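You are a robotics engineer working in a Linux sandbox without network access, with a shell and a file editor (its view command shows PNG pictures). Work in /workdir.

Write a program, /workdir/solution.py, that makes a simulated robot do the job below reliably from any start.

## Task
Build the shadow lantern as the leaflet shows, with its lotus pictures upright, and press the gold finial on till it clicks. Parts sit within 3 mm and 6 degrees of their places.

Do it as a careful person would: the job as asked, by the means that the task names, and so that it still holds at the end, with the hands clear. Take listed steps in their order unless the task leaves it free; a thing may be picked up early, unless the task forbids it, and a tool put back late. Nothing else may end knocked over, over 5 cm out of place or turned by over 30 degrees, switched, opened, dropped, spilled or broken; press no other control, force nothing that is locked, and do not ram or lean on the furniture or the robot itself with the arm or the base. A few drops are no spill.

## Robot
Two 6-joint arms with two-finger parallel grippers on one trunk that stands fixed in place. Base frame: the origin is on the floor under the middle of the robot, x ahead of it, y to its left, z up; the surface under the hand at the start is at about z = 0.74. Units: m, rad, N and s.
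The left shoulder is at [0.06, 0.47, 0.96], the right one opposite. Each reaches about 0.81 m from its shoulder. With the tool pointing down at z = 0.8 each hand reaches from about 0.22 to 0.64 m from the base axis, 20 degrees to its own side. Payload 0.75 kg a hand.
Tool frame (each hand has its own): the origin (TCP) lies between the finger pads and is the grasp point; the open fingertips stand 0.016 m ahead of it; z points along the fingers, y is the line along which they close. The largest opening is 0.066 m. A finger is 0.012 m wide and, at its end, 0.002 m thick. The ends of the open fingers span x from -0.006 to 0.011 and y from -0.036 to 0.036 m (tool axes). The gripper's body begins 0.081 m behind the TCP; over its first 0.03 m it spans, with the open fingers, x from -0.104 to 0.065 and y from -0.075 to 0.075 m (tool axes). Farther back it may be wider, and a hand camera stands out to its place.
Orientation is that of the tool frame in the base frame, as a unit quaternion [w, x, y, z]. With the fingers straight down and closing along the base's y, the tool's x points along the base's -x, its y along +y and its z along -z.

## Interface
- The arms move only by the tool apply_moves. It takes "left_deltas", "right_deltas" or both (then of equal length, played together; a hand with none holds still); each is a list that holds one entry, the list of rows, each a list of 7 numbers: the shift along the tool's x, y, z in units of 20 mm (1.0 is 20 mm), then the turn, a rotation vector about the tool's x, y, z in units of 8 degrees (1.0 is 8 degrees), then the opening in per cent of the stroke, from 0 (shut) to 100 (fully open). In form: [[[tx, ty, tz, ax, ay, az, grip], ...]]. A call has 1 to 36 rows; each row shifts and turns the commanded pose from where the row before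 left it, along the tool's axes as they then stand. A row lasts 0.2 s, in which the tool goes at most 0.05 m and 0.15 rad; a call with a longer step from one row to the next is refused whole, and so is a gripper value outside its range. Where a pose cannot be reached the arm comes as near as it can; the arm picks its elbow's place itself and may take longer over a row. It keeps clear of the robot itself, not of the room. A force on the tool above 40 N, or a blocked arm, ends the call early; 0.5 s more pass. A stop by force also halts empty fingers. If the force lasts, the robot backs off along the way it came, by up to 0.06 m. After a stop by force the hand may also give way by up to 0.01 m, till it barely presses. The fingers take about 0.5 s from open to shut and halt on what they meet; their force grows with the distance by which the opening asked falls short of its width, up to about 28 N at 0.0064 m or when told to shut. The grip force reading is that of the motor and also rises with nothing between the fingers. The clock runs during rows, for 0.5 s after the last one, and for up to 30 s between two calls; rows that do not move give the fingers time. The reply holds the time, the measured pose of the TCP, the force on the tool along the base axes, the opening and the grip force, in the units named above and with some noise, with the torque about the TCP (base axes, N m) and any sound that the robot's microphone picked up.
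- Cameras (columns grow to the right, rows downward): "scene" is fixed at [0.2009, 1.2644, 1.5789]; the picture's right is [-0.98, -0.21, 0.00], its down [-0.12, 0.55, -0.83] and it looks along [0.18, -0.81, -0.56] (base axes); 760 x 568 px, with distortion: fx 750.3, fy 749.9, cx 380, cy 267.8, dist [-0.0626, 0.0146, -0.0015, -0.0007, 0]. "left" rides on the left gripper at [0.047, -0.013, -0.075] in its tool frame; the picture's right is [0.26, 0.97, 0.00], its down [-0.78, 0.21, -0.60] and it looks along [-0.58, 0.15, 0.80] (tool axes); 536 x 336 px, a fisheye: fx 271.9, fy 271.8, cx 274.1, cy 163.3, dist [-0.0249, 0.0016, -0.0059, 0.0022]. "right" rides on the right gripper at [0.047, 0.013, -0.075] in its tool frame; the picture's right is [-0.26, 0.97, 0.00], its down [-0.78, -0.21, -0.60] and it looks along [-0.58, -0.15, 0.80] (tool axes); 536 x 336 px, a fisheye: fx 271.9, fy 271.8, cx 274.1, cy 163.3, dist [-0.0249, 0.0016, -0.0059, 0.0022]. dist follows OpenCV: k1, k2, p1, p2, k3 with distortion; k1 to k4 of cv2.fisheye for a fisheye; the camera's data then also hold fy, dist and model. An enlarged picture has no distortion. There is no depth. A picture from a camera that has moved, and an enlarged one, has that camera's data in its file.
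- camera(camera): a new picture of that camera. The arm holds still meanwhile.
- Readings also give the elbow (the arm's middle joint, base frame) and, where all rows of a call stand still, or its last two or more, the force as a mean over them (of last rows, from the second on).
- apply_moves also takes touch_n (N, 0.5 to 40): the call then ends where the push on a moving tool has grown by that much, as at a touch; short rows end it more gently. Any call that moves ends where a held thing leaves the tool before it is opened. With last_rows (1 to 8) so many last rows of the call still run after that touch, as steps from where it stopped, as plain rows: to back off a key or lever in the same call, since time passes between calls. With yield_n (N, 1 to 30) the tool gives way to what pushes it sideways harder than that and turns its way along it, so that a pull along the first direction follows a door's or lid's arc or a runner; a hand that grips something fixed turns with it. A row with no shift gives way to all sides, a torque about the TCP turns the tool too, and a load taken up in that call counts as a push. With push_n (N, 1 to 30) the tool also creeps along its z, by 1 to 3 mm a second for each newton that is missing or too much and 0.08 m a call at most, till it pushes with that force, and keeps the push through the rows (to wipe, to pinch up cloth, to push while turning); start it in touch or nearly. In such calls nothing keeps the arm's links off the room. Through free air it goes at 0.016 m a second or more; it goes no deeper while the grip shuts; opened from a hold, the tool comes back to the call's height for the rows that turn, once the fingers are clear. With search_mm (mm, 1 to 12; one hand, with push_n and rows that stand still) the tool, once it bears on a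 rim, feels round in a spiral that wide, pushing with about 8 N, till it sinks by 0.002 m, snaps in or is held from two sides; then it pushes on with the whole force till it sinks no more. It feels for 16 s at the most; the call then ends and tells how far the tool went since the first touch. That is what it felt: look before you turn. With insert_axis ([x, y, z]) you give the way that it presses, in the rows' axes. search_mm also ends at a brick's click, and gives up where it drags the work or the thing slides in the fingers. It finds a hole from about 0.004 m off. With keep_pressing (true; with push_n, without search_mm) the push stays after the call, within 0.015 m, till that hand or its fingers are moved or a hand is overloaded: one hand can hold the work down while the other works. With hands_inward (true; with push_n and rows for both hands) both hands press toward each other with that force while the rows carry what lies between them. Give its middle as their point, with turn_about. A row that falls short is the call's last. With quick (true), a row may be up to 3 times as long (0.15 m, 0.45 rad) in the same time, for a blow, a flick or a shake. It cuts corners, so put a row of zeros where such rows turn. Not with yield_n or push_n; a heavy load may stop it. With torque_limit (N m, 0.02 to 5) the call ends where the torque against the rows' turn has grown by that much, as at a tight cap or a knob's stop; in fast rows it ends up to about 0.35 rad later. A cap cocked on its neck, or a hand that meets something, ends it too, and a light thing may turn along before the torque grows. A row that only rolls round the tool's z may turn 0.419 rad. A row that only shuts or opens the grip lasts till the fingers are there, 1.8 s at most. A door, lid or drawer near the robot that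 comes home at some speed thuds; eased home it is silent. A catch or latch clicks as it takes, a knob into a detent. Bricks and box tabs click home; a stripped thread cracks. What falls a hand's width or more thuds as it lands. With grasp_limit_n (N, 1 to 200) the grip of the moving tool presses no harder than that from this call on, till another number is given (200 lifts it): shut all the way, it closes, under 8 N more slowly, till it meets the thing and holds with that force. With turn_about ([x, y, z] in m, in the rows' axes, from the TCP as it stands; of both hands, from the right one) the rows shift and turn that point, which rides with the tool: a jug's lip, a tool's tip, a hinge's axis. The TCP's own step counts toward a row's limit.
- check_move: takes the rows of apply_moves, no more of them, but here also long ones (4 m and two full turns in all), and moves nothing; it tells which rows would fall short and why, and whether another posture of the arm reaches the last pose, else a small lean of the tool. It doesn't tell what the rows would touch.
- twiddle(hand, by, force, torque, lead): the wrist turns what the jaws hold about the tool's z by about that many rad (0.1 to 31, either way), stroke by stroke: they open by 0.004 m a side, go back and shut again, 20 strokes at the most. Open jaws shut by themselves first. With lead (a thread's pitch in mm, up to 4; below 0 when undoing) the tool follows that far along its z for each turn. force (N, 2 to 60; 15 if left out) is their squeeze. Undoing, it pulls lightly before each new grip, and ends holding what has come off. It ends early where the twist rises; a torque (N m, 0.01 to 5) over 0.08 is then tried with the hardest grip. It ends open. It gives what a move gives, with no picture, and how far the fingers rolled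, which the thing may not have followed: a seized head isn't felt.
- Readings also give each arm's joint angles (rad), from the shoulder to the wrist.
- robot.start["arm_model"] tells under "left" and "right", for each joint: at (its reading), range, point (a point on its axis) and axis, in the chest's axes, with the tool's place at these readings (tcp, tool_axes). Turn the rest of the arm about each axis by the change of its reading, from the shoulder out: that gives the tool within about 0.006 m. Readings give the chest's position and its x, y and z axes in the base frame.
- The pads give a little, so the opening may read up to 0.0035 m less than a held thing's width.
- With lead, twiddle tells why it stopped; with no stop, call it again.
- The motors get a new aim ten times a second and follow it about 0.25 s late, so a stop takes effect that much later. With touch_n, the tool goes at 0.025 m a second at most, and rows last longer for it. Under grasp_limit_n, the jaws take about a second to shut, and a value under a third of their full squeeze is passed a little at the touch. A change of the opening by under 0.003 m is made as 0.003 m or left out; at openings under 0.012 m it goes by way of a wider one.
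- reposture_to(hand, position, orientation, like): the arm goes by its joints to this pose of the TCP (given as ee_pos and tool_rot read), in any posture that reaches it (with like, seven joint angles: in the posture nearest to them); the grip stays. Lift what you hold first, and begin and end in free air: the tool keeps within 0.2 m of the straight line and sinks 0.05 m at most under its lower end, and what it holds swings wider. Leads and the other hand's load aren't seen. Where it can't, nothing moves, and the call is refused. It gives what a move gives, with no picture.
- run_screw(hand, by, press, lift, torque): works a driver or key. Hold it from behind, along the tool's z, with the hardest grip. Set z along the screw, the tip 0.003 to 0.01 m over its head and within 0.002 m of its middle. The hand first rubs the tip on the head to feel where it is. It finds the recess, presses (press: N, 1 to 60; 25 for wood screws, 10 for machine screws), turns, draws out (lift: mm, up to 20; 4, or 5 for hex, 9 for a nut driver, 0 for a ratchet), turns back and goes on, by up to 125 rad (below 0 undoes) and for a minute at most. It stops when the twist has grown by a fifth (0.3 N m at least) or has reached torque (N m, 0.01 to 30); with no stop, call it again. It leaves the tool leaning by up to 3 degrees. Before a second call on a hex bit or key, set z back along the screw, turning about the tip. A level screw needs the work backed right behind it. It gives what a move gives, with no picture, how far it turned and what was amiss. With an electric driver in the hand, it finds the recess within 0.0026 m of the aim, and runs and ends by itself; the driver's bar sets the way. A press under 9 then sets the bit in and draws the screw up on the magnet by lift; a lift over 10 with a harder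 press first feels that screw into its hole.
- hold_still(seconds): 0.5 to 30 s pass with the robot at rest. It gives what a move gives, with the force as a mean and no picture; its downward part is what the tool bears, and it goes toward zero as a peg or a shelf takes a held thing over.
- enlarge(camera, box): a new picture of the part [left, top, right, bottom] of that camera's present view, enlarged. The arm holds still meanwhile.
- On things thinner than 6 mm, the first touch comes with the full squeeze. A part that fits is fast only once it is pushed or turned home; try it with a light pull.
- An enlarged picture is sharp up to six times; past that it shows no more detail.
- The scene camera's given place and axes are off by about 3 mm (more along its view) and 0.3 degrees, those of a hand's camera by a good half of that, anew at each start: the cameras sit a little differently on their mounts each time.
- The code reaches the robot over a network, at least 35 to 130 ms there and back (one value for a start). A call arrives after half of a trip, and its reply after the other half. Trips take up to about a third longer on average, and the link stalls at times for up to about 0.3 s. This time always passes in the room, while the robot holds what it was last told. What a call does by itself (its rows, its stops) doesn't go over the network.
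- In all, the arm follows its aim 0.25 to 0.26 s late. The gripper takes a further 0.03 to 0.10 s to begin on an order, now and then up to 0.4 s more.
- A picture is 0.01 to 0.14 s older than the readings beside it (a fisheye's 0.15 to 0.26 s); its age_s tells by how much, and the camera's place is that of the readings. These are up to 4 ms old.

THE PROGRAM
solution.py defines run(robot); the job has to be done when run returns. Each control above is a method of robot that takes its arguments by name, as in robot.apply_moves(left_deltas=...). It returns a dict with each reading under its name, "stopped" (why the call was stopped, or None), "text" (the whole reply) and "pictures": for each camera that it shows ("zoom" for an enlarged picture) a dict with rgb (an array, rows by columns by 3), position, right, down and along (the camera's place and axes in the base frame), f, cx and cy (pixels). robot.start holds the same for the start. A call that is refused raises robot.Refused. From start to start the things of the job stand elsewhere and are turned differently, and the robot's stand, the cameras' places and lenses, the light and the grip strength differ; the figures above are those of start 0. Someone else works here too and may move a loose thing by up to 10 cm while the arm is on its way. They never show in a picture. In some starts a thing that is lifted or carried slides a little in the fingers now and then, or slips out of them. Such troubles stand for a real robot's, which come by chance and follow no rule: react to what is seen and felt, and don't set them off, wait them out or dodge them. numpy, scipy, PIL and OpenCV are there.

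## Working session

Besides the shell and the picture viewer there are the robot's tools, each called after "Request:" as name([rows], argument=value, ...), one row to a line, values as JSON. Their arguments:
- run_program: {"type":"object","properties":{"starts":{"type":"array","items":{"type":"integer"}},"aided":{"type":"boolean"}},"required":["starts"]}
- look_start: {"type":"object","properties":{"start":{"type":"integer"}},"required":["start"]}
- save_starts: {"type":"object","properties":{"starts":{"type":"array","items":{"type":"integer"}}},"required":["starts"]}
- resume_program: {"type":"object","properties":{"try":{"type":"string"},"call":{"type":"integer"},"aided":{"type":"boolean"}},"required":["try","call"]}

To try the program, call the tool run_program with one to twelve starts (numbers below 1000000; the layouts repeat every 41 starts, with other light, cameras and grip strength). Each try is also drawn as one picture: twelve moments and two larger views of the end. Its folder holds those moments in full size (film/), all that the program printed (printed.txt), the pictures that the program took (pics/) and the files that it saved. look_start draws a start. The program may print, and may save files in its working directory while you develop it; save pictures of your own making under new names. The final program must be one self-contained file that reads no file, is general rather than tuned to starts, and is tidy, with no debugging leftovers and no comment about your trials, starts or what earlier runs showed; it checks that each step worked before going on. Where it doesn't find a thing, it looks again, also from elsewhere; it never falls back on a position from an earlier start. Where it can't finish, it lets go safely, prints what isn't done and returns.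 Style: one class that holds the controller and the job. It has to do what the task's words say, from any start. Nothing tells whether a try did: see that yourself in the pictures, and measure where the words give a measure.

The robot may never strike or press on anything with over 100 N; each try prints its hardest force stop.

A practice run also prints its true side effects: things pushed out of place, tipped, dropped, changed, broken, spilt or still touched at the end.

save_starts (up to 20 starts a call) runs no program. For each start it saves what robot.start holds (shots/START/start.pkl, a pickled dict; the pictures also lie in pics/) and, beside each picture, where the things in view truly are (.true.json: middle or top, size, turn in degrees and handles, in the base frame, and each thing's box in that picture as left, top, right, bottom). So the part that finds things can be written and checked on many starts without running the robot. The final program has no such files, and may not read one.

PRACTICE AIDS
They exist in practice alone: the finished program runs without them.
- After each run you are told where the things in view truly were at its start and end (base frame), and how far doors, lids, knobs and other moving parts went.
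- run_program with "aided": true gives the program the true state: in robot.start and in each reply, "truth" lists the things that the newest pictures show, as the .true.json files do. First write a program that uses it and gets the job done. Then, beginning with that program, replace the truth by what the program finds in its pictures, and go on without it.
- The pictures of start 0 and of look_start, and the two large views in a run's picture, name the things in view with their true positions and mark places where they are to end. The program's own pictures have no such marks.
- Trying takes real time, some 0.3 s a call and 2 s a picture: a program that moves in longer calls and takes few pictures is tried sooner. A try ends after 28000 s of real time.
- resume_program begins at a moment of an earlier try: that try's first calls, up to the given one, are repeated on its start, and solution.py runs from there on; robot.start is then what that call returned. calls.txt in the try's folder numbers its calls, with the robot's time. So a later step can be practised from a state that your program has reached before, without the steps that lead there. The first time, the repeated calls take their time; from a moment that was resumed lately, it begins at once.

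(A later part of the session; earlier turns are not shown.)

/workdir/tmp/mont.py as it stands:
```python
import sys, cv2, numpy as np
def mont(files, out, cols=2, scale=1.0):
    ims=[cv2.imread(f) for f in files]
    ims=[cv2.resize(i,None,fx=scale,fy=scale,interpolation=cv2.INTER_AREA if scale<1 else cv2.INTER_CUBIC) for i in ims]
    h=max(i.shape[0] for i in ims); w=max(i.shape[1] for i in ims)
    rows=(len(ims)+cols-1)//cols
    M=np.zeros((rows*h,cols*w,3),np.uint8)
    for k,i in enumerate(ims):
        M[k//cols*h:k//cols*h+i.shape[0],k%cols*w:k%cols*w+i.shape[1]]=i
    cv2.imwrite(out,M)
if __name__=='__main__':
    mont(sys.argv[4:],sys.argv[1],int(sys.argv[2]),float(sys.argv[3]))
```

```bash
cd /workdir; cut -c1-900 $(ls -d runs/* | tail -1)/printed.txt
```

```text
/workdir/runs/005_start0 True
zero clk 0.8 p [ 0.3446 -0.0701  0.9797] dp [0.  0.1 0. ] dr [0. 0. 0.] F [-0.5, 0.6, -0.4] None [] 0.49
zero clk 1.6 p [ 0.3446 -0.0702  0.9797] dp [ 0.  -0.1  0. ] dr [0. 0. 0.] F [0.2, 0.8, 0.8] None [] 0.46
zero clk 2.3 p [ 0.3446 -0.0702  0.9797] dp [0. 0. 0.] dr [0. 0. 0.] F [-0.3, -0.1, 0.2] None [] 0.47
clock: 2.3
left_ee_pos: [0.4198, 0.2428, 0.9905]
left_tool_rot: [-0.01, 0.002, 1.0, 0.005]
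left_contact_force: [1.3, -1.2, 0.8]
left_mean force: [1.97, -1.06, 0.28]
left_moment: [0.0, 0.05, -0.05]
left_width: 0.066
left_grip_force: 0.0
left_joint angles: [0.562, 0.255, 0.0, 1.466, 0.002, 1.443, 0.559]
left_elbow: [0.1729, 0.3991, 1.235]
right_ee_pos: [0.3446, -0.0702, 0.9797]
right_tool_rot: [-0.007, -0.003, 1.0, -0.009]
right_contact_force: [-0.3, -0.1, 0.2]
right_mean force: [0.29, 0.77, 0.29]
right_moment: [-0.03, -0.04, -0.03]
right_width: 0.066
right_grip_force: 0.0
right_joint angles: [0.951, 0.499, 0.0, 1.124, 0.002, 1.543, 0.944]
right_elbow: [0.174, -0.3101, 1.195]
right joints allow a turn about the tool's z of: [2.094, -4.014]
chest position: [0.0001, 0.0001, 0.9599]
chest axes: [[1.0, 0.0, 0.0], [0.0, 1.0, 0.0], [0.0, 0.0, 1.0]]
y+40 clk 3.3 p [ 0.3436 -0.0328  0.9794] dp [-1.  37.4 -0.3] dr [-0.11  0.    0.12] F [-4.7, -7.9, -1.6] None [] 0.60
zero clk 4.1 p [ 0.3439 -0.0322  0.9799] dp [0.3 0.6 0.5] dr [0. 0. 0.] F [-5.4, -8.1, -2.0] None [] 0.47
zero clk 4.9 p [ 0.3439 -0.0321  0.9799] dp [0.  0.1 0. ] dr [0. 0. 0.] F [-4.9, -7.4, -2.6] None [] 0.47
zero clk 5.6 p [ 0.344  -0.0321  0.98  ] dp [0.1 0.  0.1] dr [ 0.11  0.   -0.  ] F [-3.6, -7.9, -1.7] None [] 0.47
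y+.5 clk 6.4 p [ 0.3444 -0.0316  0.9794] dp [ 0.4  0.5 -0.6] dr [-0.11  0.12  0.11] F [-5.1, -8.1, -2.2] None [] 0.82
y+.5 clk 7.2 p [ 0.3445 -0.0313  0.9805] dp [0.1 0.3 1.1] dr [-0.   -0.   -0.11] F [-4.5, -8.1, -1.9] None [] 0.48
y+.5 clk 8.0 p [ 0.3445 -0.0312  0.9805] dp [0.  0.1 0. ] dr [0. 0. 0.] F [-4.7, -7.5, -3.2] None [] 0.47
y+.5 clk 8.7 p [ 0.3446 -0.0309  0.9804] dp [ 0.1  0.3 -0.1] dr [0. 0. 0.] F [-4.0, -8.8, -3.2] None [] 0.46
y+.5 clk 9.5 p [ 0.3451 -0.03    0.9799] dp [ 0.5  0.9 -0.5] dr [0. 0. 0.] F [-5.2, -8.0, -2.4] None [] 0.48
y+.5 clk 10.3 p [ 0.3451 -0.0299  0.98  ] dp [0.  0.1 0.1] dr [0. 0. 0.] F [-4.4, -8.7, -1.7] None [] 0.47
y-1 clk 11.1 p [ 0.345  -0.03    0.9801] dp [-0.1 -0.1  0.1] dr [-0.11 -0.    0.  ] F [-5.1, -7.1, -2.0] None [] 0.48
y-1 clk 11.8 p [ 0.3451 -0.0298  0.9801] dp [0.1 0.2 0. ] dr [ 0.11  0.   -0.  ] F [-1.3, -2.5, -0.5] None [] 0.75
y-1 clk 12.6 p [ 0.3452 -0.0293  0.9801] dp [0.1 0.5 0. ] dr [ 0.12 -0.11  0.  ] F [1.7, 3.6, 1.6] None [] 0.48
y-1 clk 13.4 p [ 0.345  -0.0296  0.9789] dp [-0.2 -0.3 -1.2] dr [-0.12  0.11 -0.  ] F [3.0, 5.0, 2.8] None [] 0.48
y-1 clk 14.2 p [ 0.345 -0.03   0.977] dp [ 0.  -0.4 -1.9] dr [0. 0. 0.] F [3.8, 5.9, 1.6] None [] 0.48
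y-1 clk 15.0 p [ 0.344  -0.0314  0.9724] dp [-1.  -1.4 -4.6] dr [-0.46  0.23  0.  ] F [4.8, 8.8, 2.0] None [] 0.49
y-1 clk 15.7 p [ 0.3436 -0.0321  0.9714] dp [-0.4 -0.7 -1. ] dr [-0.23  0.11  0.  ] F [4.2, 9.4, 2.2] None [] 0.51
y-1 clk 16.5 p [ 0.3435 -0.0323  0.9716] dp [-0.1 -0.2  0.2] dr [ 0.11  0.   -0.  ] F [4.8, 9.3, 1.5] None [] 0.48
y-1 clk 17.3 p [ 0.3438 -0.0336  0.9709] dp [ 0.3 -1.3 -0.7] dr [0. 0. 0.] F [5.3, 9.0, 2.3] None [] 0.77
y-1 clk 18.1 p [ 0.3438 -0.0337  0.9709] dp [ 0.  -0.1  0. ] dr [0. 0. 0.] F [4.8, 8.7, 1.5] None [] 0.46
x+1 clk 18.9 p [ 0.3431 -0.0348  0.9706] dp [-0.7 -1.1 -0.3] dr [-0.11 -0.    0.  ] F [4.9, 9.3, 1.2] None [] 0.46
x+1 clk 19.6 p [ 0.3429 -0.0352  0.9717] dp [-0.2 -0.4  1.1] dr [ 0.11  0.   -0.  ] F [5.4, 8.7, 2.3] None [] 0.45
x+1 clk 20.4 p [ 0.3426 -0.0356  0.9715] dp [-0.3 -0.4 -0.2] dr [0. 0. 0.] F [5.8, 9.1, 1.4] None [] 0.48
x+1 clk 21.2 p [ 0.3425 -0.0359  0.971 ] dp [-0.1 -0.3 -0.5] dr [0. 0. 0.] F [6.8, 8.5, 0.9] None [] 0.51
x+1 clk 21.9 p [ 0.3418 -0.0369  0.9719] dp [-0.7 -1.   0.9] dr [0. 0. 0.] F [6.1, 8.6, 1.4] None [] 0.51
x+1 clk 22.7 p [ 0.3414 -0.0373  0.9714] dp [-0.4 -0.4 -0.5] dr [-0.12 -0.   -0.11] F [6.3, 8.6, 2.1] None [] 0.78
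x+1 clk 23.6 p [ 0.3407 -0.0371  0.9713] dp [-0.7  0.2 -0.1] dr [ 0.11  0.   -0.  ] F [5.9, 8.6, 1.2] None [] 0.53
x+1 clk 24.4 p [ 0.34   -0.0373  0.9719] dp [-0.7 -0.2  0.6] dr [0. 0. 0.] F [6.0, 9.3, 0.9] None [] 0.46
x-1 clk 25.1 p [ 0.34   -0.0373  0.972 ] dp [0.  0.  0.1] dr [0. 0. 0.] F [2.3, 3.3, -0.6] None [] 0.46
x-1 clk 25.9 p [ 0.3399 -0.0373  0.9721] dp [-0.1  0.   0.1] dr [0. 0. 0.] F [3.0, 3.4, -1.1] None [] 0.46
x-1 clk 26.7 p [ 0.3396 -0.0377  0.9723] dp [-0.3 -0.4  0.2] dr [-0.11  0.11 -0.  ] F [-0.4, -0.4, -1.9] None [] 0.46
x-1 clk 27.5 p [ 0.3396 -0.0376  0.9724] dp [0.  0.1 0.1] dr [ 0.   -0.11  0.  ] F [0.4, 0.0, -1.4] None [] 0.44
x-1 clk 28.2 p [ 0.3395 -0.0377  0.9729] dp [-0.1 -0.1  0.5] dr [0. 0. 0.] F [-1.4, -3.0, -2.5] None [] 0.72
x-1 clk 29.0 p [ 0.3399 -0.0371  0.9752] dp [0.4 0.6 2.3] dr [ 0.23 -0.11 -0.  ] F [-2.0, -4.3, -2.5] None [] 0.47
x-1 clk 29.8 p [ 0.3407 -0.0376  0.9757] dp [ 0.8 -0.5  0.5] dr [0.   0.   0.11] F [-3.4, -4.6, -2.0] None [] 0.46
x-1 clk 30.6 p [ 0.3412 -0.0366  0.9777] dp [0.5 1.  2. ] dr [ 0.23 -0.   -0.12] F [-3.7, -6.2, -1.9] None [] 0.45
z+1 clk 31.4 p [ 0.3419 -0.037   0.9777] dp [ 0.7 -0.4  0. ] dr [ 0.11  0.   -0.  ] F [-3.0, -3.4, -1.2] None [] 0.46
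z+1 clk 32.1 p [ 0.3425 -0.0361  0.9777] dp [0.6 0.9 0. ] dr [ 0.12 -0.23  0.12] F [0.2, 0.8, 0.8] None [] 0.46
z+1 clk 32.9 p [ 0.3428 -0.0358  0.9776] dp [ 0.3  0.3 -0.1] dr [ 0.12 -0.11  0.  ] F [0.7, 0.6, 0.5] None [] 0.46
z+1 clk 33.7 p [ 0.3428 -0.0356  0.9776] dp [0.  0.2 0. ] dr [ 0.11  0.   -0.  ] F [-0.5, -0.8, 1.0] None [] 0.73
z+1 clk 34.5 p [ 0.3436 -0.0349  0.9772] dp [ 0.8  0.7 -0.4] dr [ 0.23 -0.23  0.  ] F [1.5, 2.9, 2.0] None [] 0.46
z+1 clk 35.2 p [ 0.3437 -0.0346  0.9764] dp [ 0.1  0.3 -0.8] dr [ 0.11  0.   -0.  ] F [1.9, 1.6, 1.6] None [] 0.46
z+1 clk 36.0 p [ 0.3437 -0.035   0.9752] dp [ 0.  -0.4 -1.2] dr [-0.11 -0.    0.  ] F [1.5, 2.3, 1.9] None [] 0.46
z+1 clk 36.8 p [ 0.3438 -0.0349  0.975 ] dp [ 0.1  0.1 -0.2] dr [0. 0. 0.] F [1.5, 2.7, 2.6] None [] 0.47
z-1 clk 37.6 p [ 0.3438 -0.0349  0.9749] dp [ 0.   0.  -0.1] dr [0. 0. 0.] F [1.8, 2.4, 2.3] None [] 0.45
z-1 clk 38.4 p [ 0.3436 -0.0354  0.9748] dp [-0.2 -0.5 -0.1] dr [-0.12  0.11 -0.  ] F [-2.4, -1.3, 0.4] None [] 0.47
z-1 clk 39.1 p [ 0.3434 -0.0355  0.9749] dp [-0.2 -0.1  0.1] dr [-0.12  0.11 -0.  ] F [0.4, 0.4, 1.0] None [] 0.77
z-1 clk 39.9 p [ 0.3427 -0.0364  0.975 ] dp [-0.7 -0.9  0.1] dr [-0.23  0.11 -0.11] F [-2.4, -3.8, -1.3] None [] 0.52
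z-1 clk 40.7 p [ 0.3425 -0.0369  0.9751] dp [-0.2 -0.5  0.1] dr [-0.11  0.12  0.11] F [-2.0, -3.7, -1.3] None [] 0.53
z-1 clk 41.5 p [ 0.3423 -0.0375  0.9756] dp [-0.2 -0.6  0.5] dr [-0.11 -0.    0.  ] F [-4.1, -5.3, -3.2] None [] 0.52
z-1 clk 42.4 p [ 0.3429 -0.0367  0.9795] dp [0.6 0.8 3.9] dr [ 0.11  0.   -0.  ] F [-3.0, -5.4, -1.8] None [] 0.66
z-1 clk 43.2 p [ 0.3429 -0.0368  0.9795] dp [ 0.  -0.1  0. ] dr [0. 0. 0.] F [-3.5, -5.5, -1.7] None [] 0.51
rz+.5 clk 44.0 p [ 0.3434 -0.037   0.9795] dp [ 0.5 -0.2  0. ] dr [-0.   -0.23 -0.34] F [-0.9, -2.5, -0.3] None [] 0.51
rz+.5 clk 44.8 p [ 0.3434 -0.0374  0.9808] dp [ 0.  -0.4  1.3] dr [-0.12 -0.   -0.23] F [-5.2, -8.5, -2.5] None [] 0.75
rz+.5 clk 45.5 p [ 0.3433 -0.0355  0.9808] dp [-0.1  1.9  0. ] dr [ 0.57 -0.01 -0.58] F [0.8, 3.2, 1.2] None [] 0.50
rz+.5 clk 46.3 p [ 0.3433 -0.0366  0.9807] dp [ 0.  -1.1 -0.1] dr [-0.35 -0.   -0.69] F [-3.5, -6.1, -1.0] None [] 0.50
rz+.5 clk 47.1 p [ 0.3433 -0.0367  0.9807] dp [ 0.  -0.1  0. ] dr [-0.   -0.   -0.23] F [-2.8, -4.5, -1.6] None [] 0.50
rz+.5 clk 47.9 p [ 0.3434 -0.0367  0.9807] dp [0.1 0.  0. ] dr [-0.   -0.01 -0.57] F [-0.6, -2.2, -0.5] None [] 0.51
ry+.5 clk 48.6 p [ 0.3434 -0.0366  0.9807] dp [0.  0.1 0. ] dr [0. 0. 0.] F [-1.4, -1.1, -0.1] None [] 0.50
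ry+.5 clk 49.4 p [ 0.3414 -0.0364  0.9807] dp [-2.   0.2  0. ] dr [ 0.13  0.68 -0.12] F [-5.4, -6.8, -2.2] None [] 0.52
ry+.5 clk 50.2 p [ 0.3418 -0.0368  0.9805] dp [ 0.4 -0.4 -0.2] dr [ 0.24  0.68 -0.24] F [-4.9, -5.6, -1.4] None [] 0.75
ry+.5 clk 51.0 p [ 0.3409 -0.0375  0.9802] dp [-0.9 -0.7 -0.3] dr [-0.22  0.58 -0.  ] F [-5.3, -7.0, -2.2] None [] 0.51
ry+.5 clk 51.7 p [ 0.3418 -0.0367  0.9804] dp [0.9 0.8 0.2] dr [-0.22  0.35  0.12] F [-6.1, -7.7, -1.6] None [] 0.49
ry+.5 clk 52.5 p [ 0.3414 -0.0369  0.981 ] dp [-0.4 -0.2  0.6] dr [ 0.24  0.57 -0.13] F [-5.0, -6.4, -2.8] None [] 0.50
ry-.5 clk 53.3 p [ 0.3429 -0.0367  0.981 ] dp [1.5 0.2 0. ] dr [ 0.22 -0.23 -0.01] F [-1.7, -2.8, -1.2] None [] 0.49
ry-.5 clk 54.2 p [ 0.345  -0.0373  0.9815] dp [ 2.1 -0.6  0.5] dr [-0.24 -0.57  0.01] F [-0.1, -0.7, 0.7] None [] 0.58
ry-.5 clk 55.1 p [ 0.3471 -0.0369  0.9809] dp [ 2.1  0.4 -0.6] dr [ 0.09 -0.81 -0.11] F [3.1, 3.8, 1.8] None [] 0.60
ry-.5 clk 55.9 p [ 0.3477 -0.0368  0.978 ] dp [ 0.6  0.1 -2.9] dr [-0.12 -0.11  0.  ] F [4.4, 5.6, 1.6] None [] 0.74
ry-.5 clk 56.7 p [ 0.3471 -0.0368  0.9759] dp [-0.6  0.  -2.1] dr [-0.12 -0.23 -0.11] F [5.8, 6.9, 1.3] None [] 0.49
ry-.5 clk 57.5 p [ 0.3476 -0.0375  0.9726] dp [ 0.5 -0.7 -3.3] dr [-0.47 -0.33  0.01] F [5.8, 8.2, 1.9] None [] 0.48
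0.6927666664123535 taken dict_keys(['stopped', 'text', 'taken', 'truth', 'pictures'])
0.6918520927429199 0.46 times; it has an f, cx and cy of its own {'position': array([ 0.3028, -0.0211,  1.0483]), 'right': array([ 0.3014,  0.9529, -0.0329]), 'down': array([ 0.7794, -0.2264,  0.5842]), 'along': array([ 0.5492, -0.2017, -0.811 ]), 'f': 125.0, 'cx': 267.8, 'cy': 267.8, 'age_s': 0.229, 'rgb': (536, 536, 3)}
0.6675701141357422 1.68 times; it has an f, cx and cy of its own {'position': array([ 0.3028, -0.0211,  1.0483]), 'right': array([ 0.3014,  0.9529, -0.0329]), 'down': array([ 0.7794, -0.2264,  0.5842]), 'along': array([ 0.5492, -0.2017, -0.811 ]), 'f': 456.5, 'cx': 265.5, 'cy': 454.4, 'age_s': 0.242, 'rgb': (536, 536, 3)}
0.5672996044158936 1.06 times; it has an f, cx and cy of its own {'position': array([ 0.3028, -0.0211,  1.0483]), 'right': array([ 0.3014,  0.9529, -0.0329]), 'down': array([ 0.7794, -0.2264,  0.5842]), 'along': array([ 0.5492, -0.2017, -0.811 ]), 'f': 287.7, 'cx': 616.9, 'cy': 616.9, 'age_s': 0.235, 'rgb': (536, 536, 3)}
0.14244318008422852 {'stopped': None, 'text': 'right hand would fall short: row 1, 2 (row 1: the arm is stretched; short by 0.117 m and 0.0 rad; no clear posture reaches the last pose from here)', 'right hand would fall short': 'row 1, 2 (row 1: the arm is stretched; short by 0.117 m and 0.0 rad; no clear posture reaches the last pose from here)', 'truth': [{'name': 'lantern base', 'centre': [0.442, 0.119, 0.799], 'size': [0.156, 0.156, 0.118], 'yaw': -97.0, 'tilt': 0, 'foot_top_z': [0.74, 0.858]}, {'name': 'lantern post', 'centre': [0.492, 0.477, 0.827], 'size': [0.016, 0.016, 0.155], 'yaw': -92.0, 'tilt': 0, 'foot_top_z': [0.75, 0.905]}, {'name': 'lantern post', 'centre': [0.489, 0.417, 0.827], 'size': [0.016, 0.016, 0.155], 'yaw':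 -92.0, 'tilt': 0, 'foot_top_z': [0.75, 0.905]}, {'name': 'lantern post', 'centre': [0.487, 0.357, 0.827], 'size': [0.016, 0.016, 0.155], 'yaw': -92.0, 'tilt
```

```bash
cd /workdir; mkdir -p dev
cat > dev/kin.py <<'E'
import numpy as np
from scipy.spatial.transform import Rotation as Ro
def q2R(q): return Ro.from_quat([q[1],q[2],q[3],q[0]]).as_matrix()
def R2q(R):
    x,y,z,w=Ro.from_matrix(R).as_quat(); return [w,x,y,z]
def rexp(v):
    v=np.asarray(v,float); t=np.linalg.norm(v)
    if t<1e-12: return np.eye(3)
    x,y,z=v/t; K=np.array([[0,-z,y],[z,0,-x],[-y,x,0]])
    return np.eye(3)+np.sin(t)*K+(1-np.cos(t))*K@K
def rlog(R): return Ro.from_matrix(R).as_rotvec()
def pose(R=np.eye(3),p=(0,0,0)):
    T=np.eye(4); T[:3,:3]=R; T[:3,3]=p; return T
def inv(T): return pose(T[:3,:3].T,-T[:3,:3].T@T[:3,3])
def ortho(R):
    u,_,v=np.linalg.svd(R); return u@v
J6=[0,1,3,4,5,6]
class Kin:
    def __init__(s,start,side):
        m=start['arm_model'][side]; c=np.array([0,0,.96])
        s.q0=np.array(m['at'])[J6]; s.pt=np.array(m['point'])[J6]+c
        a=np.array(m['axis'])[J6]; s.ax=a/np.linalg.norm(a,axis=1)[:,None]
        s.lim=np.array(m['range'])[J6]
        s.T0=pose(ortho(np.array(m['tool_axes']).T),np.array(m['tcp'])+c)
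    def fk(s,q,full=False):
        T=np.eye(4); P=[];A=[]
        for i in range(6):
            P.append(T[:3,:3]@s.pt[i]+T[:3,3]); A.append(T[:3,:3]@s.ax[i])
            R=rexp(s.ax[i]*(q[i]-s.q0[i])); T=T@pose(R,s.pt[i]-R@s.pt[i])
        T=T@s.T0
        if not full: return T
        P=np.array(P);A=np.array(A)
        return T,np.vstack([np.cross(A,T[:3,3]-P).T,A.T]),P,A
    def ik(s,T,q):
        q=np.array(q,float)
        for it in range(60):
            F,J,_,_=s.fk(q,True)
            e=np.r_[T[:3,3]-F[:3,3],rlog(T[:3,:3]@F[:3,:3].T)]
            if np.abs(e).max()<1e-7: break
            d=np.linalg.solve(J.T@J+1e-6*np.eye(6),J.T@e)
            q+=d*min(1,.3/np.abs(d).max())
        return q,np.abs(e).max()
def row(A,B,g):
    D=inv(A)@B
    return list(D[:3,3]/.02)+list(np.degrees(rlog(D[:3,:3]))/8)+[g]
def reading(r,side): return pose(q2R(r[side+'_tool_rot']),r[side+'_ee_pos'])
def joints(r,side): return np.array(r[side+'_joint angles'])[J6]
DOWN=np.diag([-1.,1,-1])
def Rz(a): return rexp([0,0,a])
def path(A,B,g,v=.03,w=.12):
    dr=rlog(A[:3,:3].T@B[:3,:3]); n=max(1,int(np.ceil(max(np.linalg.norm(B[:3,3]-A[:3,3])/v,np.linalg.norm(dr)/w))))
    Ts=[pose(A[:3,:3]@rexp(dr*k/n),A[:3,3]+(B[:3,3]-A[:3,3])*k/n) for k in range(n+1)]
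    return [row(a,b,g) for a,b in zip(Ts,Ts[1:])]
E
cat > solution.py <<'E'
import sys; sys.path.insert(0,'/workdir/dev')
from kin import *
import pickle
def run(robot):
    side='left'
    K=Kin(robot.start,side); cmd=[reading(robot.start,side)]; L=[]
    def go(T,tag,still=0):
        rows=path(cmd[0],T,100)+[[0]*6+[100]]*still
        r=robot.apply_moves(**{side+'_deltas':[rows]}); cmd[0]=T; r.pop('truth',0)
        L.append((tag,T,r)); return r
    T0=pose(DOWN,[.42,.12,.95])
    r=go(T0,'init',2)
    q0,_=K.ik(T0,joints(r,side))
    for j in range(6):
        st=.003
        seq=list(range(1,13))+list(range(11,-13,-1))+list(range(-11,1))
        for k in seq:
            q=q0.copy(); q[j]+=st*k
            go(K.fk(q),(j,k*st))
    pickle.dump((L,q0),open('log.pkl','wb'))
E
```

```text
(no output)
```

Request:
run_program(starts=[0], aided=true)

```text
start 0: the program ran to its end; ended at 228 s after 289 calls; force stops 0; side effects: none; picture: runs/006_start0/film.png
truly, at the start (base frame, m): lantern base middle [0.442, 0.119, 0.799], turned -97.0 degrees; lantern post middle [0.492, 0.477, 0.827], turned -92.0 degrees; lantern post middle [0.489, 0.417, 0.827], turned -92.0 degrees; lantern post middle [0.487, 0.357, 0.827], turned -92.0 degrees; lantern post middle [0.484, 0.297, 0.827], turned -92.0 degrees; lantern roof middle [0.329, 0.502, 0.776], turned -149.0 degrees; lotus panel middle [0.44, -0.057, 0.809], turned -89.0 degrees; lotus panel middle [0.443, -0.189, 0.809], turned -89.0 degrees; lotus panel middle [0.51, -0.055, 0.809], turned -89.0 degrees; lotus panel middle [0.513, -0.187, 0.809], turned -89.0 degrees; battery tea light middle [0.278, 0.11, 0.764], turned 93.0 degrees; battery tea light middle [0.279, -0.158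, 0.773], turned -43.0 degrees; shadow drum middle [0.288, -0.009, 0.778], turned 61.0 degrees; lantern finial middle [0.566, 0.513, 0.751], turned 2.0 degrees; lantern panel board middle [0.398, -0.124, 0.753], turned -89.0 degrees; lantern post board middle [0.383, 0.392, 0.753], turned -92.0 degrees
truly, at the end (base frame, m): lantern base middle [0.442, 0.119, 0.799], turned -97.0 degrees; lantern post middle [0.492, 0.477, 0.827], turned -92.0 degrees; lantern post middle [0.489, 0.417, 0.827], turned -92.0 degrees; lantern post middle [0.487, 0.357, 0.827], turned -92.0 degrees; lantern post middle [0.484, 0.297, 0.827], turned -92.0 degrees; lantern roof middle [0.329, 0.502, 0.776], turned -149.0 degrees; lotus panel middle [0.44, -0.057, 0.809], turned -89.0 degrees; lotus panel middle [0.443, -0.189, 0.809], turned -89.0 degrees; lotus panel middle [0.51, -0.055, 0.809], turned -89.0 degrees; lotus panel middle [0.513, -0.187, 0.809], turned -89.0 degrees; battery tea light middle [0.278, 0.11, 0.764], turned 93.0 degrees; battery tea light middle [0.279, -0.158, 0.773], turned -43.0 degrees; shadow drum middle [0.288, -0.009, 0.778], turned 61.0 degrees; lantern finial middle [0.566, 0.513, 0.751], turned 2.0 degrees; lantern panel board middle [0.398, -0.124, 0.753], turned -89.0 degrees; shadow lantern leaflet middle [0.717, 0.133, 0.873], turned -105.0 degrees
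```

```bash
cd /workdir; python3 -c "import matplotlib; print(matplotlib.__version__)"; cat > tmp/a.py <<'E'
import sys,glob; sys.path.insert(0,'dev')
from kin import *
import pickle
np.set_printoptions(precision=1,suppress=True,linewidth=250)
d=sorted(glob.glob('runs/*'))[-1]
L,q0=pickle.load(open(d+'/log.pkl','rb')); st=pickle.load(open('shots/0/start.pkl','rb')); K=Kin(st,'left')
print(q0*100)
e=np.array([K.fk(joints(r,'left'))[:3,3]-r['left_ee_pos'] for _,_,r in L]); print('fk err',e.mean(0)*1e3,e.std(0)*1e3)
for j in range(6):
    S=[(t,r) for t,_,r in L[1:] if t[0]==j]
    print('joint',j)
    print(' cmd',' '.join('%3d'%round(t[1]*1e3) for t,r in S))
    print(' got',' '.join('%3d'%round((joints(r,'left')[j]-q0[j])*1e3) for t,r in S))
    tau=[K.fk(joints(r,'left'),True)[1].T@np.r_[r['left_contact_force'],r['left_moment']] for t,r in S]
    print(' tau',' '.join('%3d'%round(x[j]*(10 if j<3 else 100)) for x in tau))
E
python3 tmp/a.py
```

```text
[ 77.1  53.7 116.    0.1 144.6  77. ]
fk err [-0.1 -0.  -0.1] [0.3 0.3 0.4]
joint 0
 cmd   3   6   9  12  15  18  21  24  27  30  33  36  33  30  27  24  21  18  15  12   9   6   3   0  -3  -6  -9 -12 -15 -18 -21 -24 -27 -30 -33 -36 -33 -30 -27 -24 -21 -18 -15 -12  -9  -6  -3   0
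 got   0   0   4   7  13  14  18  18  21  27  28  34  34  34  34  34  27  27  25  21  18  14  14  11   4   4   0  -1  -5  -7 -12 -15 -17 -19 -21 -24 -24 -24 -24 -24 -24 -19 -17 -15 -12  -8  -7  -3
 tau   1   3  -1   0  -1  -5  -1  -4   2   1   2   1  -3   4   0   2   1   6   2   3   2   0   0  -2   1   0   3   4   2   1   1   1   0  -1   2   0   4  -2   2  -3  -4  -1  -2   0   2  -4  -2  -4
joint 1
 cmd   3   6   9  12  15  18  21  24  27  30  33  36  33  30  27  24  21  18  15  12   9   6   3   0  -3  -6  -9 -12 -15 -18 -21 -24 -27 -30 -33 -36 -33 -30 -27 -24 -21 -18 -15 -12  -9  -6  -3   0
 got   1   1   1   1   1   4   6  11  16  16  22  22  22  23  23  23  23  23  23  22  22  22  20  20   8   8   6   6   1   1  -6 -12 -12 -12 -17 -19 -20 -20 -20 -20 -20 -20 -20 -20 -19 -17 -15 -10
 tau  -1   1  -2  -1  -5   1  -8  -2   4   2   2  -4  -4   2   3   0   5   3   0   3  12  14   6  15  -2   2   9   4  11  11   1   1   6   7  -1   9   5  -4   1   2   3  -5   2  -8   1   1  -6   4
joint 2
 cmd   3   6   9  12  15  18  21  24  27  30  33  36  33  30  27  24  21  18  15  12   9   6   3   0  -3  -6  -9 -12 -15 -18 -21 -24 -27 -30 -33 -36 -33 -30 -27 -24 -21 -18 -15 -12  -9  -6  -3   0
 got   8   8   8  15  16  27  30  32  32  34  36  37  37  37  37  37  37  30  29  25  22  18  15  11  11   4   1   1  -1 -10 -15 -15 -17 -20 -20 -26 -26 -26 -22 -15 -15 -13 -13 -12  -8  -6   2   2
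 tau   5  12   1 -13  -4 -11 -15 -10   2 -14   2 -11   4  18  -1   7   9  20  20  14  22  19  24  20  20  12  22  10  20  23  12   6  23   1  12  21   6  -4 -16  -7 -15   2   0 -13  -3 -14 -14  -1
joint 3
 cmd   3   6   9  12  15  18  21  24  27  30  33  36  33  30  27  24  21  18  15  12   9   6   3   0  -3  -6  -9 -12 -15 -18 -21 -24 -27 -30 -33 -36 -33 -30 -27 -24 -21 -18 -15 -12  -9  -6  -3   0
 got  -4  -3   2   2   2   8   8   9  18  20  25  27  27  27  23  23  20  15  11   8   4   4   1  -1  -4  -8 -11 -15 -18 -18 -22 -31 -32 -32 -34 -36 -38 -38 -38 -31 -31 -25 -25 -20 -20 -15 -15 -10
 tau  -5   9   3  -5  -5 -11  -5   6  -9   5 -11   2  13 -15  11   6  18  16  -2 -12  -5   5   0   1   6 -16   0   7   6  -3 -13   7   3  -4  11  -7   9 -16  -3  -7 -14 -12 -31   8 -17  11   6  -3
joint 4
 cmd   3   6   9  12  15  18  21  24  27  30  33  36  33  30  27  24  21  18  15  12   9   6   3   0  -3  -6  -9 -12 -15 -18 -21 -24 -27 -30 -33 -36 -33 -30 -27 -24 -21 -18 -15 -12  -9  -6  -3   0
 got  -1   8   8   8  15  15  15  18  18  20  24  29  31  29  29  24  20  18  18  20  18  10   3   3  -8  -8  -8 -11 -11 -17 -17 -20 -25 -31 -31 -36 -39 -39 -39 -27 -25 -24 -27 -18 -17 -13  -8  -8
 tau -74  49 -43 -37 -10 -47 -32 -37 -47 -55 -58 -46  69  20  48  15   2  -1  95 123 107  60 -43 -27 -87 -15  12 -27 -13 -12 -20 -20  -2 -30 -24 -17 -72 -82 -102  17  10 -23 -64  -1   0   9  60  40
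joint 5
 cmd   3   6   9  12  15  18  21  24  27  30  33  36  33  30  27  24  21  18  15  12   9   6   3   0  -3  -6  -9 -12 -15 -18 -21 -24 -27 -30 -33 -36 -33 -30 -27 -24 -21 -18 -15 -12  -9  -6  -3   0
 got  10  10  15  15  15  17  21  24  26  29  29  40  40  40  40  40  40  26  26  22  22  22  22  10  10  10   3   3   3   3  -7  -9  -9  -9 -20 -20 -20 -20 -20 -20 -20 -16 -16 -13 -11  -9   5   5
 tau   0  -2  -7  -5  -3  -8  -8  -9 -10  -9  -8  -9   3  -2   8   2   5   6   2   5   4   7   8   4   6   7   8   8   5   6  10   9   8  12   4  10   6   9   6   0  -2  -4  -8  -8  -2  -5  -1   4Traceback (most recent call last):
  File "<string>", line 1, in <module>
    import matplotlib; print(matplotlib.__version__)
    ^^^^^^^^^^^^^^^^^
ModuleNotFoundError: No module named 'matplotlib'
```

```bash
cd /workdir; cat > solution.py <<'E'
import sys; sys.path.insert(0,'/workdir/dev')
from kin import *
import pickle
def run(robot):
    side='left'
    K=Kin(robot.start,side); cmd=[reading(robot.start,side)]; L=[]
    def go(T,tag,still=0,v=.03,**k):
        rows=path(cmd[0],T,100,v=v)+[[0]*6+[100]]*still
        r=robot.apply_moves(**{side+'_deltas':[rows]},**k); cmd[0]=T; r.pop('truth',0)
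        L.append((tag,T,r)); return r
    T0=pose(DOWN,[.42,.12,.95])
    sh=lambda x,y,z: pose(DOWN,T0[:3,3]+np.array([x,y,z])*1e-3)
    r=go(T0,'init',2)
    for i in range(3): go(T0,'still',2)
    for i in range(10): go(sh(0,0,(i+1)*1e-3),'tiny',2)
    for i in range(10): go(sh(0,0,(i+1)*1e-1),'.1',2)
    for i in range(6):
        go(sh(0,0,30),'up'); go(T0,'back fast',2)
    for i in range(6):
        go(sh(0,0,30),'up'); go(T0,'back slow',2,v=.002)
    for i in range(6):
        go(sh(0,0,-30),'up'); go(T0,'from below slow',2,v=.002)
    for i in range(6):
        go(sh(0,0,30),'up'); go(T0,'back touch',2,v=.002,touch_n=30)
    pickle.dump(L,open('log.pkl','wb'))
E
```

```text
(no output)
```

Request:
run_program(starts=[0], aided=true)

```text
start 0: the program ran to its end; ended at 136 s after 72 calls; force stops 0; side effects: none; picture: runs/007_start0/film.png
truly, at the start (base frame, m): lantern base middle [0.442, 0.119, 0.799], turned -97.0 degrees; lantern post middle [0.492, 0.477, 0.827], turned -92.0 degrees; lantern post middle [0.489, 0.417, 0.827], turned -92.0 degrees; lantern post middle [0.487, 0.357, 0.827], turned -92.0 degrees; lantern post middle [0.484, 0.297, 0.827], turned -92.0 degrees; lantern roof middle [0.329, 0.502, 0.776], turned -149.0 degrees; lotus panel middle [0.44, -0.057, 0.809], turned -89.0 degrees; lotus panel middle [0.443, -0.189, 0.809], turned -89.0 degrees; lotus panel middle [0.51, -0.055, 0.809], turned -89.0 degrees; lotus panel middle [0.513, -0.187, 0.809], turned -89.0 degrees; battery tea light middle [0.278, 0.11, 0.764], turned 93.0 degrees; battery tea light middle [0.279, -0.158, 0.773], turned -43.0 degrees; shadow drum middle [0.288, -0.009, 0.778], turned 61.0 degrees; lantern finial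 middle [0.566, 0.513, 0.751], turned 2.0 degrees; lantern panel board middle [0.398, -0.124, 0.753], turned -89.0 degrees; lantern post board middle [0.383, 0.392, 0.753], turned -92.0 degrees
truly, at the end (base frame, m): lantern base middle [0.442, 0.119, 0.799], turned -97.0 degrees; lantern post middle [0.492, 0.477, 0.827], turned -92.0 degrees; lantern post middle [0.489, 0.417, 0.827], turned -92.0 degrees; lantern post middle [0.487, 0.357, 0.827], turned -92.0 degrees; lantern post middle [0.484, 0.297, 0.827], turned -92.0 degrees; lantern roof middle [0.329, 0.502, 0.776], turned -149.0 degrees; lotus panel middle [0.44, -0.057, 0.809], turned -89.0 degrees; lotus panel middle [0.443, -0.189, 0.809], turned -89.0 degrees; lotus panel middle [0.51, -0.055, 0.809], turned -89.0 degrees; lotus panel middle [0.513, -0.187, 0.809], turned -89.0 degrees; battery tea light middle [0.278, 0.11, 0.764], turned 93.0 degrees; battery tea light middle [0.279, -0.158, 0.773], turned -43.0 degrees; shadow drum middle [0.288, -0.009, 0.778], turned 61.0 degrees; lantern finial middle [0.566, 0.513, 0.751], turned 2.0 degrees; lantern panel board middle [0.398, -0.124, 0.753], turned -89.0 degrees; shadow lantern leaflet middle [0.717, 0.133, 0.873], turned -105.0 degrees
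```

```bash
cd /workdir; cat > tmp/a.py <<'E'
import sys,glob; sys.path.insert(0,'dev')
from kin import *
import pickle
np.set_printoptions(precision=1,suppress=True,linewidth=250)
d=sorted(glob.glob('runs/*'))[-1]
L=pickle.load(open(d+'/log.pkl','rb')); st=pickle.load(open('shots/0/start.pkl','rb')); K=Kin(st,'left')
for t,T,r in L:
    if t=='up': continue
    q=joints(r,'left'); qc,_=K.ik(T,q)
    print(t,(reading(r,'left')[:3,3]-T[:3,3])*1e3,np.round((q-qc)*1e3).astype(int),np.array(r.get('left_mean force',0)),r['stopped'] or '')
E
python3 tmp/a.py
```

```text
init [-0.6  1.5 -0.2] [ 0 -3  4 -3  1 -2] [-5.1  4.8 -1.5] 
still [-0.5  1.4 -0.1] [ 0 -3  4 -3  1 -2] [-5.   5.4 -1.7] 
still [-0.4  1.2  0. ] [ 0 -3  2 -3  1 -2] [-4.8  5.1 -1.1] 
still [-0.3  1.1  0.1] [ 0 -3  2 -3  1 -2] [-4.5  4.8 -1.3] 
tiny [-0.2  1.   0.2] [ 0 -1  2 -3  1 -2] [-4.2  4.5 -0.9] 
tiny [-0.3  0.9  0.1] [ 0 -1  1 -3  1 -2] [-4.1  4.2 -1. ] 
tiny [-0.2  0.8  0.2] [ 0 -1  1 -3  1 -2] [-3.6  4.2 -0.8] 
tiny [-0.2  0.7  0.2] [ 0 -1  1 -3  1 -2] [-3.5  3.9 -0.8] 
tiny [-0.1  0.6  0.2] [ 0 -1 -1 -3  3 -2] [-3.5  3.6 -0.7] 
tiny [-0.1  0.5  0.3] [ 0 -1 -1 -3  3 -2] [-3.5  3.5 -0.5] 
tiny [0.  0.4 0.3] [ 0 -1 -1 -3  3 -2] [-3.2  3.2 -0.7] 
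tiny [0.1 0.3 0.4] [ 0  1 -1 -3  3 -2] [-3.1  2.9 -0.5] 
tiny [0.1 0.3 0.4] [ 0  1 -1 -3  3 -2] [-2.7  2.9 -0.5] 
tiny [0.1 0.2 0.4] [ 0  1 -3 -3  3  0] [-2.6  2.8 -0.4] 
.1 [0.2 0.1 0.3] [ 0  2 -3 -3  3  0] [-2.3  2.4 -0.7] 
.1 [0.2 0.1 0.1] [ 0  2 -2 -3  3  0] [-1.   1.1 -0. ] 
.1 [0.1 0.1 0. ] [ 0  2 -2 -3  3  0] [-1.6  1.6 -0.5] 
.1 [ 0.2  0.1 -0.1] [ 0  2 -2 -3  2  0] [-2.1  1.9 -0.6] 
.1 [ 0.2  0.1 -0.2] [ 0  2 -2 -3  2  0] [-2.2  2.  -0.6] 
.1 [ 0.2  0.1 -0.3] [ 0  2 -1 -3  2  0] [-1.9  1.9 -0.2] 
.1 [ 0.3  0.1 -0.4] [ 0  2 -1 -3  1  0] [-1.9  1.7 -0.6] 
.1 [ 0.3  0.1 -0.5] [ 0  2 -3 -3  1  0] [-1.9  1.5 -0.6] 
.1 [ 0.3  0.1 -0.6] [ 0  2 -3 -3  1  0] [-1.8  1.8 -0.5] 
.1 [ 0.4  0.1 -0.7] [ 0  3 -2 -3  0  0] [-1.6  1.5 -0.2] 
back fast [ 1.1 -0.5  1.5] [ 0  1 -8 -3  4  0] [ 2.7 -2.6  1.6] 
back fast [ 1.4 -1.2  2.9] [  0   1 -13  -3   6   0] [ 1.9 -1.9  1.8] 
back fast [ 1.  -0.9  0.9] [ 0  1 -6 -3  1  0] [ 2.  -1.9  1.2] 
back fast [ 1.3 -0.9  3.6] [  0   1 -15  -3   8   0] [ 1.8 -2.   1.9] 
back fast [ 1.6 -1.3  3.7] [  0   1 -15  -3   8   0] [ 2.  -1.7  1.9] 
back fast [ 1.5 -1.   2.7] [  0   1 -12  -4   4   0] [ 1.4 -1.4  1.9] 
back slow [ 1.5 -1.2  3.2] [  0   1 -13  -4   6   0] [ 1.5 -1.3  1.9] 
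back slow [ 1.2 -0.7  1.6] [ 0  1 -8 -4  3  0] [ 2.3 -2.   2. ] 
back slow [ 1.6 -1.   2. ] [  0   1 -10  -4   1   0] [ 1.6 -1.8  1.9] 
back slow [ 1.4 -1.   1.8] [ 0  1 -8 -4  3  0] [ 1.4 -1.5  1.8] 
back slow [ 1.3 -0.9  1. ] [ 0  1 -6 -4 -1  0] [ 1.8 -1.8  1.6] 
back slow [ 1.6 -1.2  2.2] [  0   2 -12  -4   3   0] [-0.2  0.2  1.6] 
from below slow [ -1.5   2.1 -13.1] [ 0 18 13 -4 -6  0] [-0.4  0.7 -2.8] 
from below slow [ -1.    1.7 -12.1] [ 0 18  9 -4 -4  0] [-1.3  1.1 -2.5] 
from below slow [ -1.6   2.5 -13.5] [ 0 16 16 -4 -6  0] [-0.7  0.3 -2.5] 
from below slow [ -0.9   2.  -10.5] [ 0 16  8 -4 -1  0] [-0.9  0.8 -2.1] 
from below slow [ -1.5   2.1 -11.2] [ 0 16  9 -4 -3  0] [-1.3  1.  -2.6] 
from below slow [-0.6  1.7 -8.9] [ 0 16  2 -4  3  1] [-1.8  1.5 -2.8] 
back touch [ 2.2 -1.2  2.1] [  0   6 -17  -4   8   1] [ 1.5 -1.   1.7] 
back touch [ 1.8 -0.7  0.1] [  0   6 -10  -4   3   1] [ 2.9 -2.4  1.6] 
back touch [ 1.4 -0.6  0.2] [ 0  4 -8 -4  3  1] [ 2.7 -2.4  1.8] 
back touch [ 1.3 -0.5  0.1] [ 0  4 -8 -4  1  1] [ 2.5 -2.6  1.3] 
back touch [ 2.1 -1.3  1.2] [  0   4 -12  -4   1   1] [ 2.  -1.5  1.8] 
back touch [ 1.8 -1.3  1.8] [  0   4 -12  -4   3   1] [ 1.8 -1.6  1.8] 
```

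```bash
cd /workdir
ls runs/005_start0/pics; python3 tmp/mont.py tmp/m.png 2 1.2 runs/005_start0/pics/00{1_right,2_zoom,3_zoom,4_zoom}.png
```

```text
000_left.json
000_left.png
000_right.json
000_right.png
000_scene.json
000_scene.png
084_right.json
084_right.png
085_zoom.json
085_zoom.png
086_zoom.json
086_zoom.png
087_zoom.json
087_zoom.png[ WARN:0@0.010] global loadsave.cpp:275 findDecoder imread_('runs/005_start0/pics/001_right.png'): can't open/read file: check file path/integrity
[ WARN:0@0.010] global loadsave.cpp:275 findDecoder imread_('runs/005_start0/pics/002_zoom.png'): can't open/read file: check file path/integrity
[ WARN:0@0.010] global loadsave.cpp:275 findDecoder imread_('runs/005_start0/pics/003_zoom.png'): can't open/read file: check file path/integrity
[ WARN:0@0.010] global loadsave.cpp:275 findDecoder imread_('runs/005_start0/pics/004_zoom.png'): can't open/read file: check file path/integrity
Traceback (most recent call last):
  File "/workdir/tmp/mont.py", line 12, in <module>
    mont(sys.argv[4:],sys.argv[1],int(sys.argv[2]),float(sys.argv[3]))
    ~~~~^^^^^^^^^^^^^^^^^^^^^^^^^^^^^^^^^^^^^^^^^^^^^^^^^^^^^^^^^^^^^^
  File "/workdir/tmp/mont.py", line 4, in mont
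    ims=[cv2.resize(i,None,fx=scale,fy=scale,interpolation=cv2.INTER_AREA if scale<1 else cv2.INTER_CUBIC) for i in ims]
         ~~~~~~~~~~^^^^^^^^^^^^^^^^^^^^^^^^^^^^^^^^^^^^^^^^^^^^^^^^^^^^^^^^^^^^^^^^^^^^^^^^^^^^^^^^^^^^^^^
cv2.error: OpenCV(4.12.0) /io/opencv/modules/imgproc/src/resize.cpp:4208: error: (-215:Assertion failed) !ssize.empty() in function 'resize'
```

View /workdir/tmp/m.png

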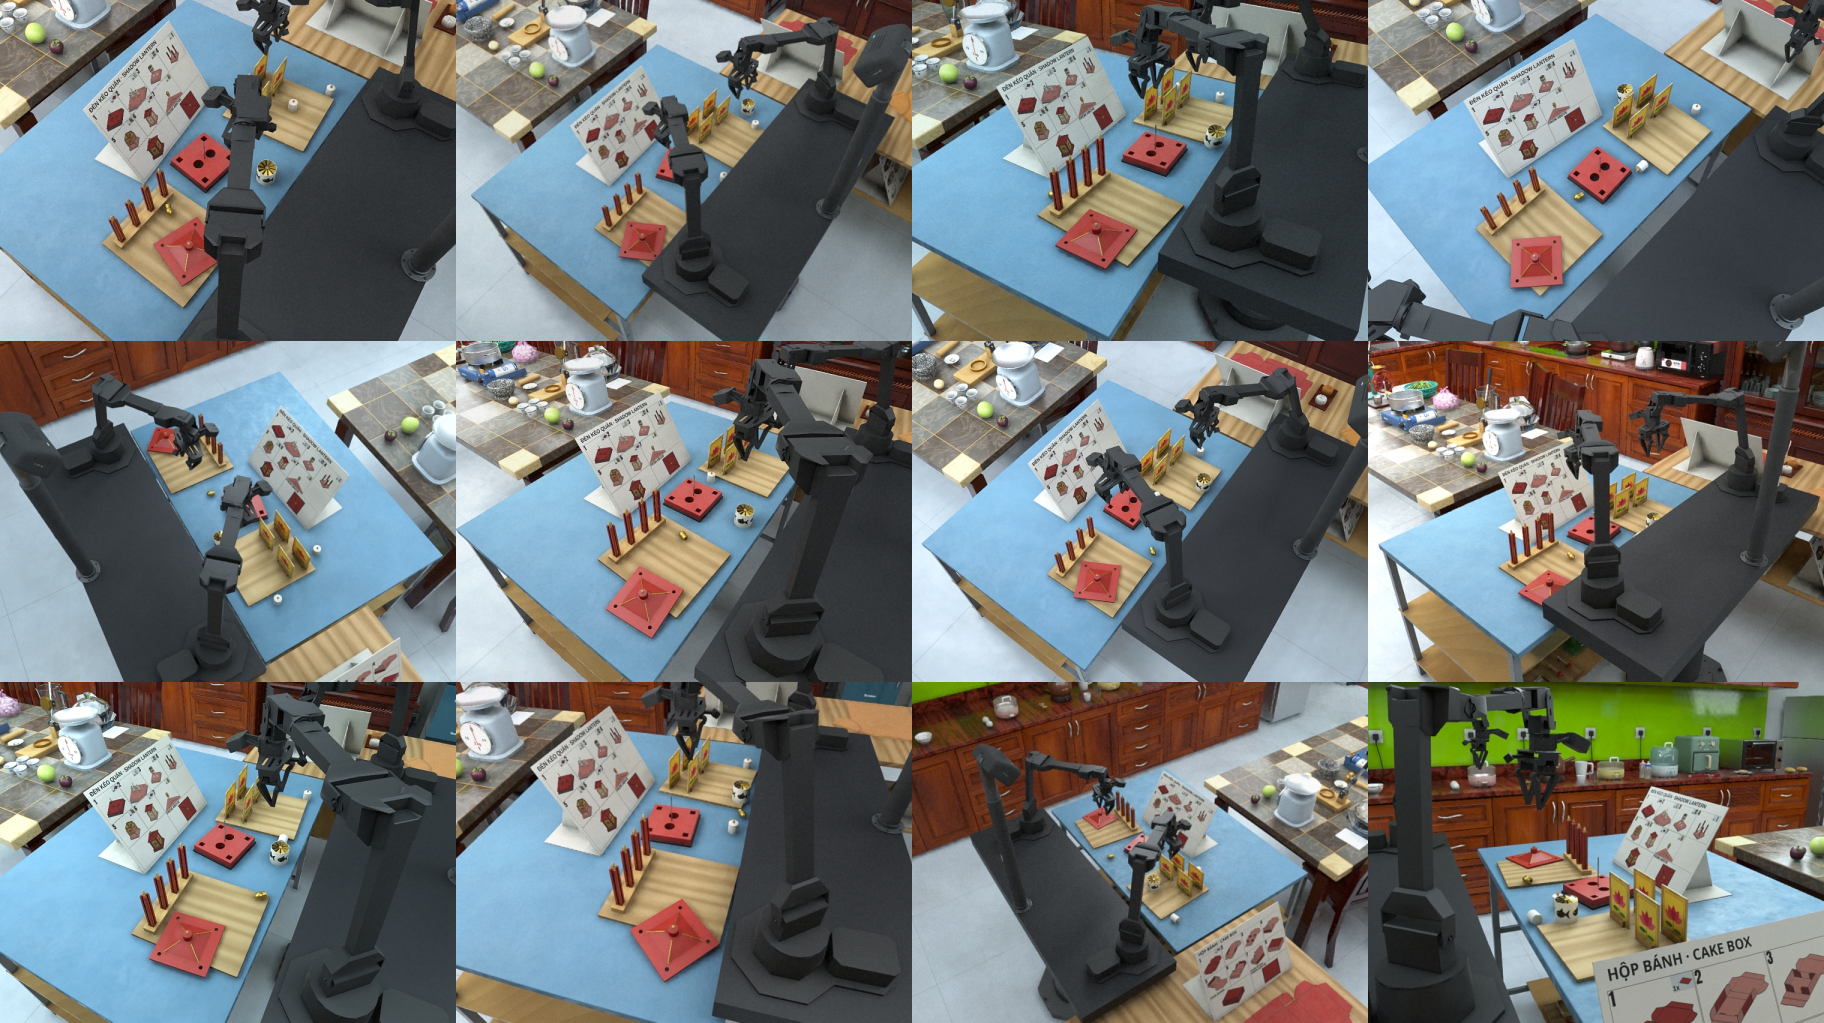

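```bash
cd /workdir; python3 tmp/mont.py tmp/m.png 2 1 runs/005_start0/pics/08{4_right,5_zoom,6_zoom,7_zoom}.png
```

```text
(no output)
```

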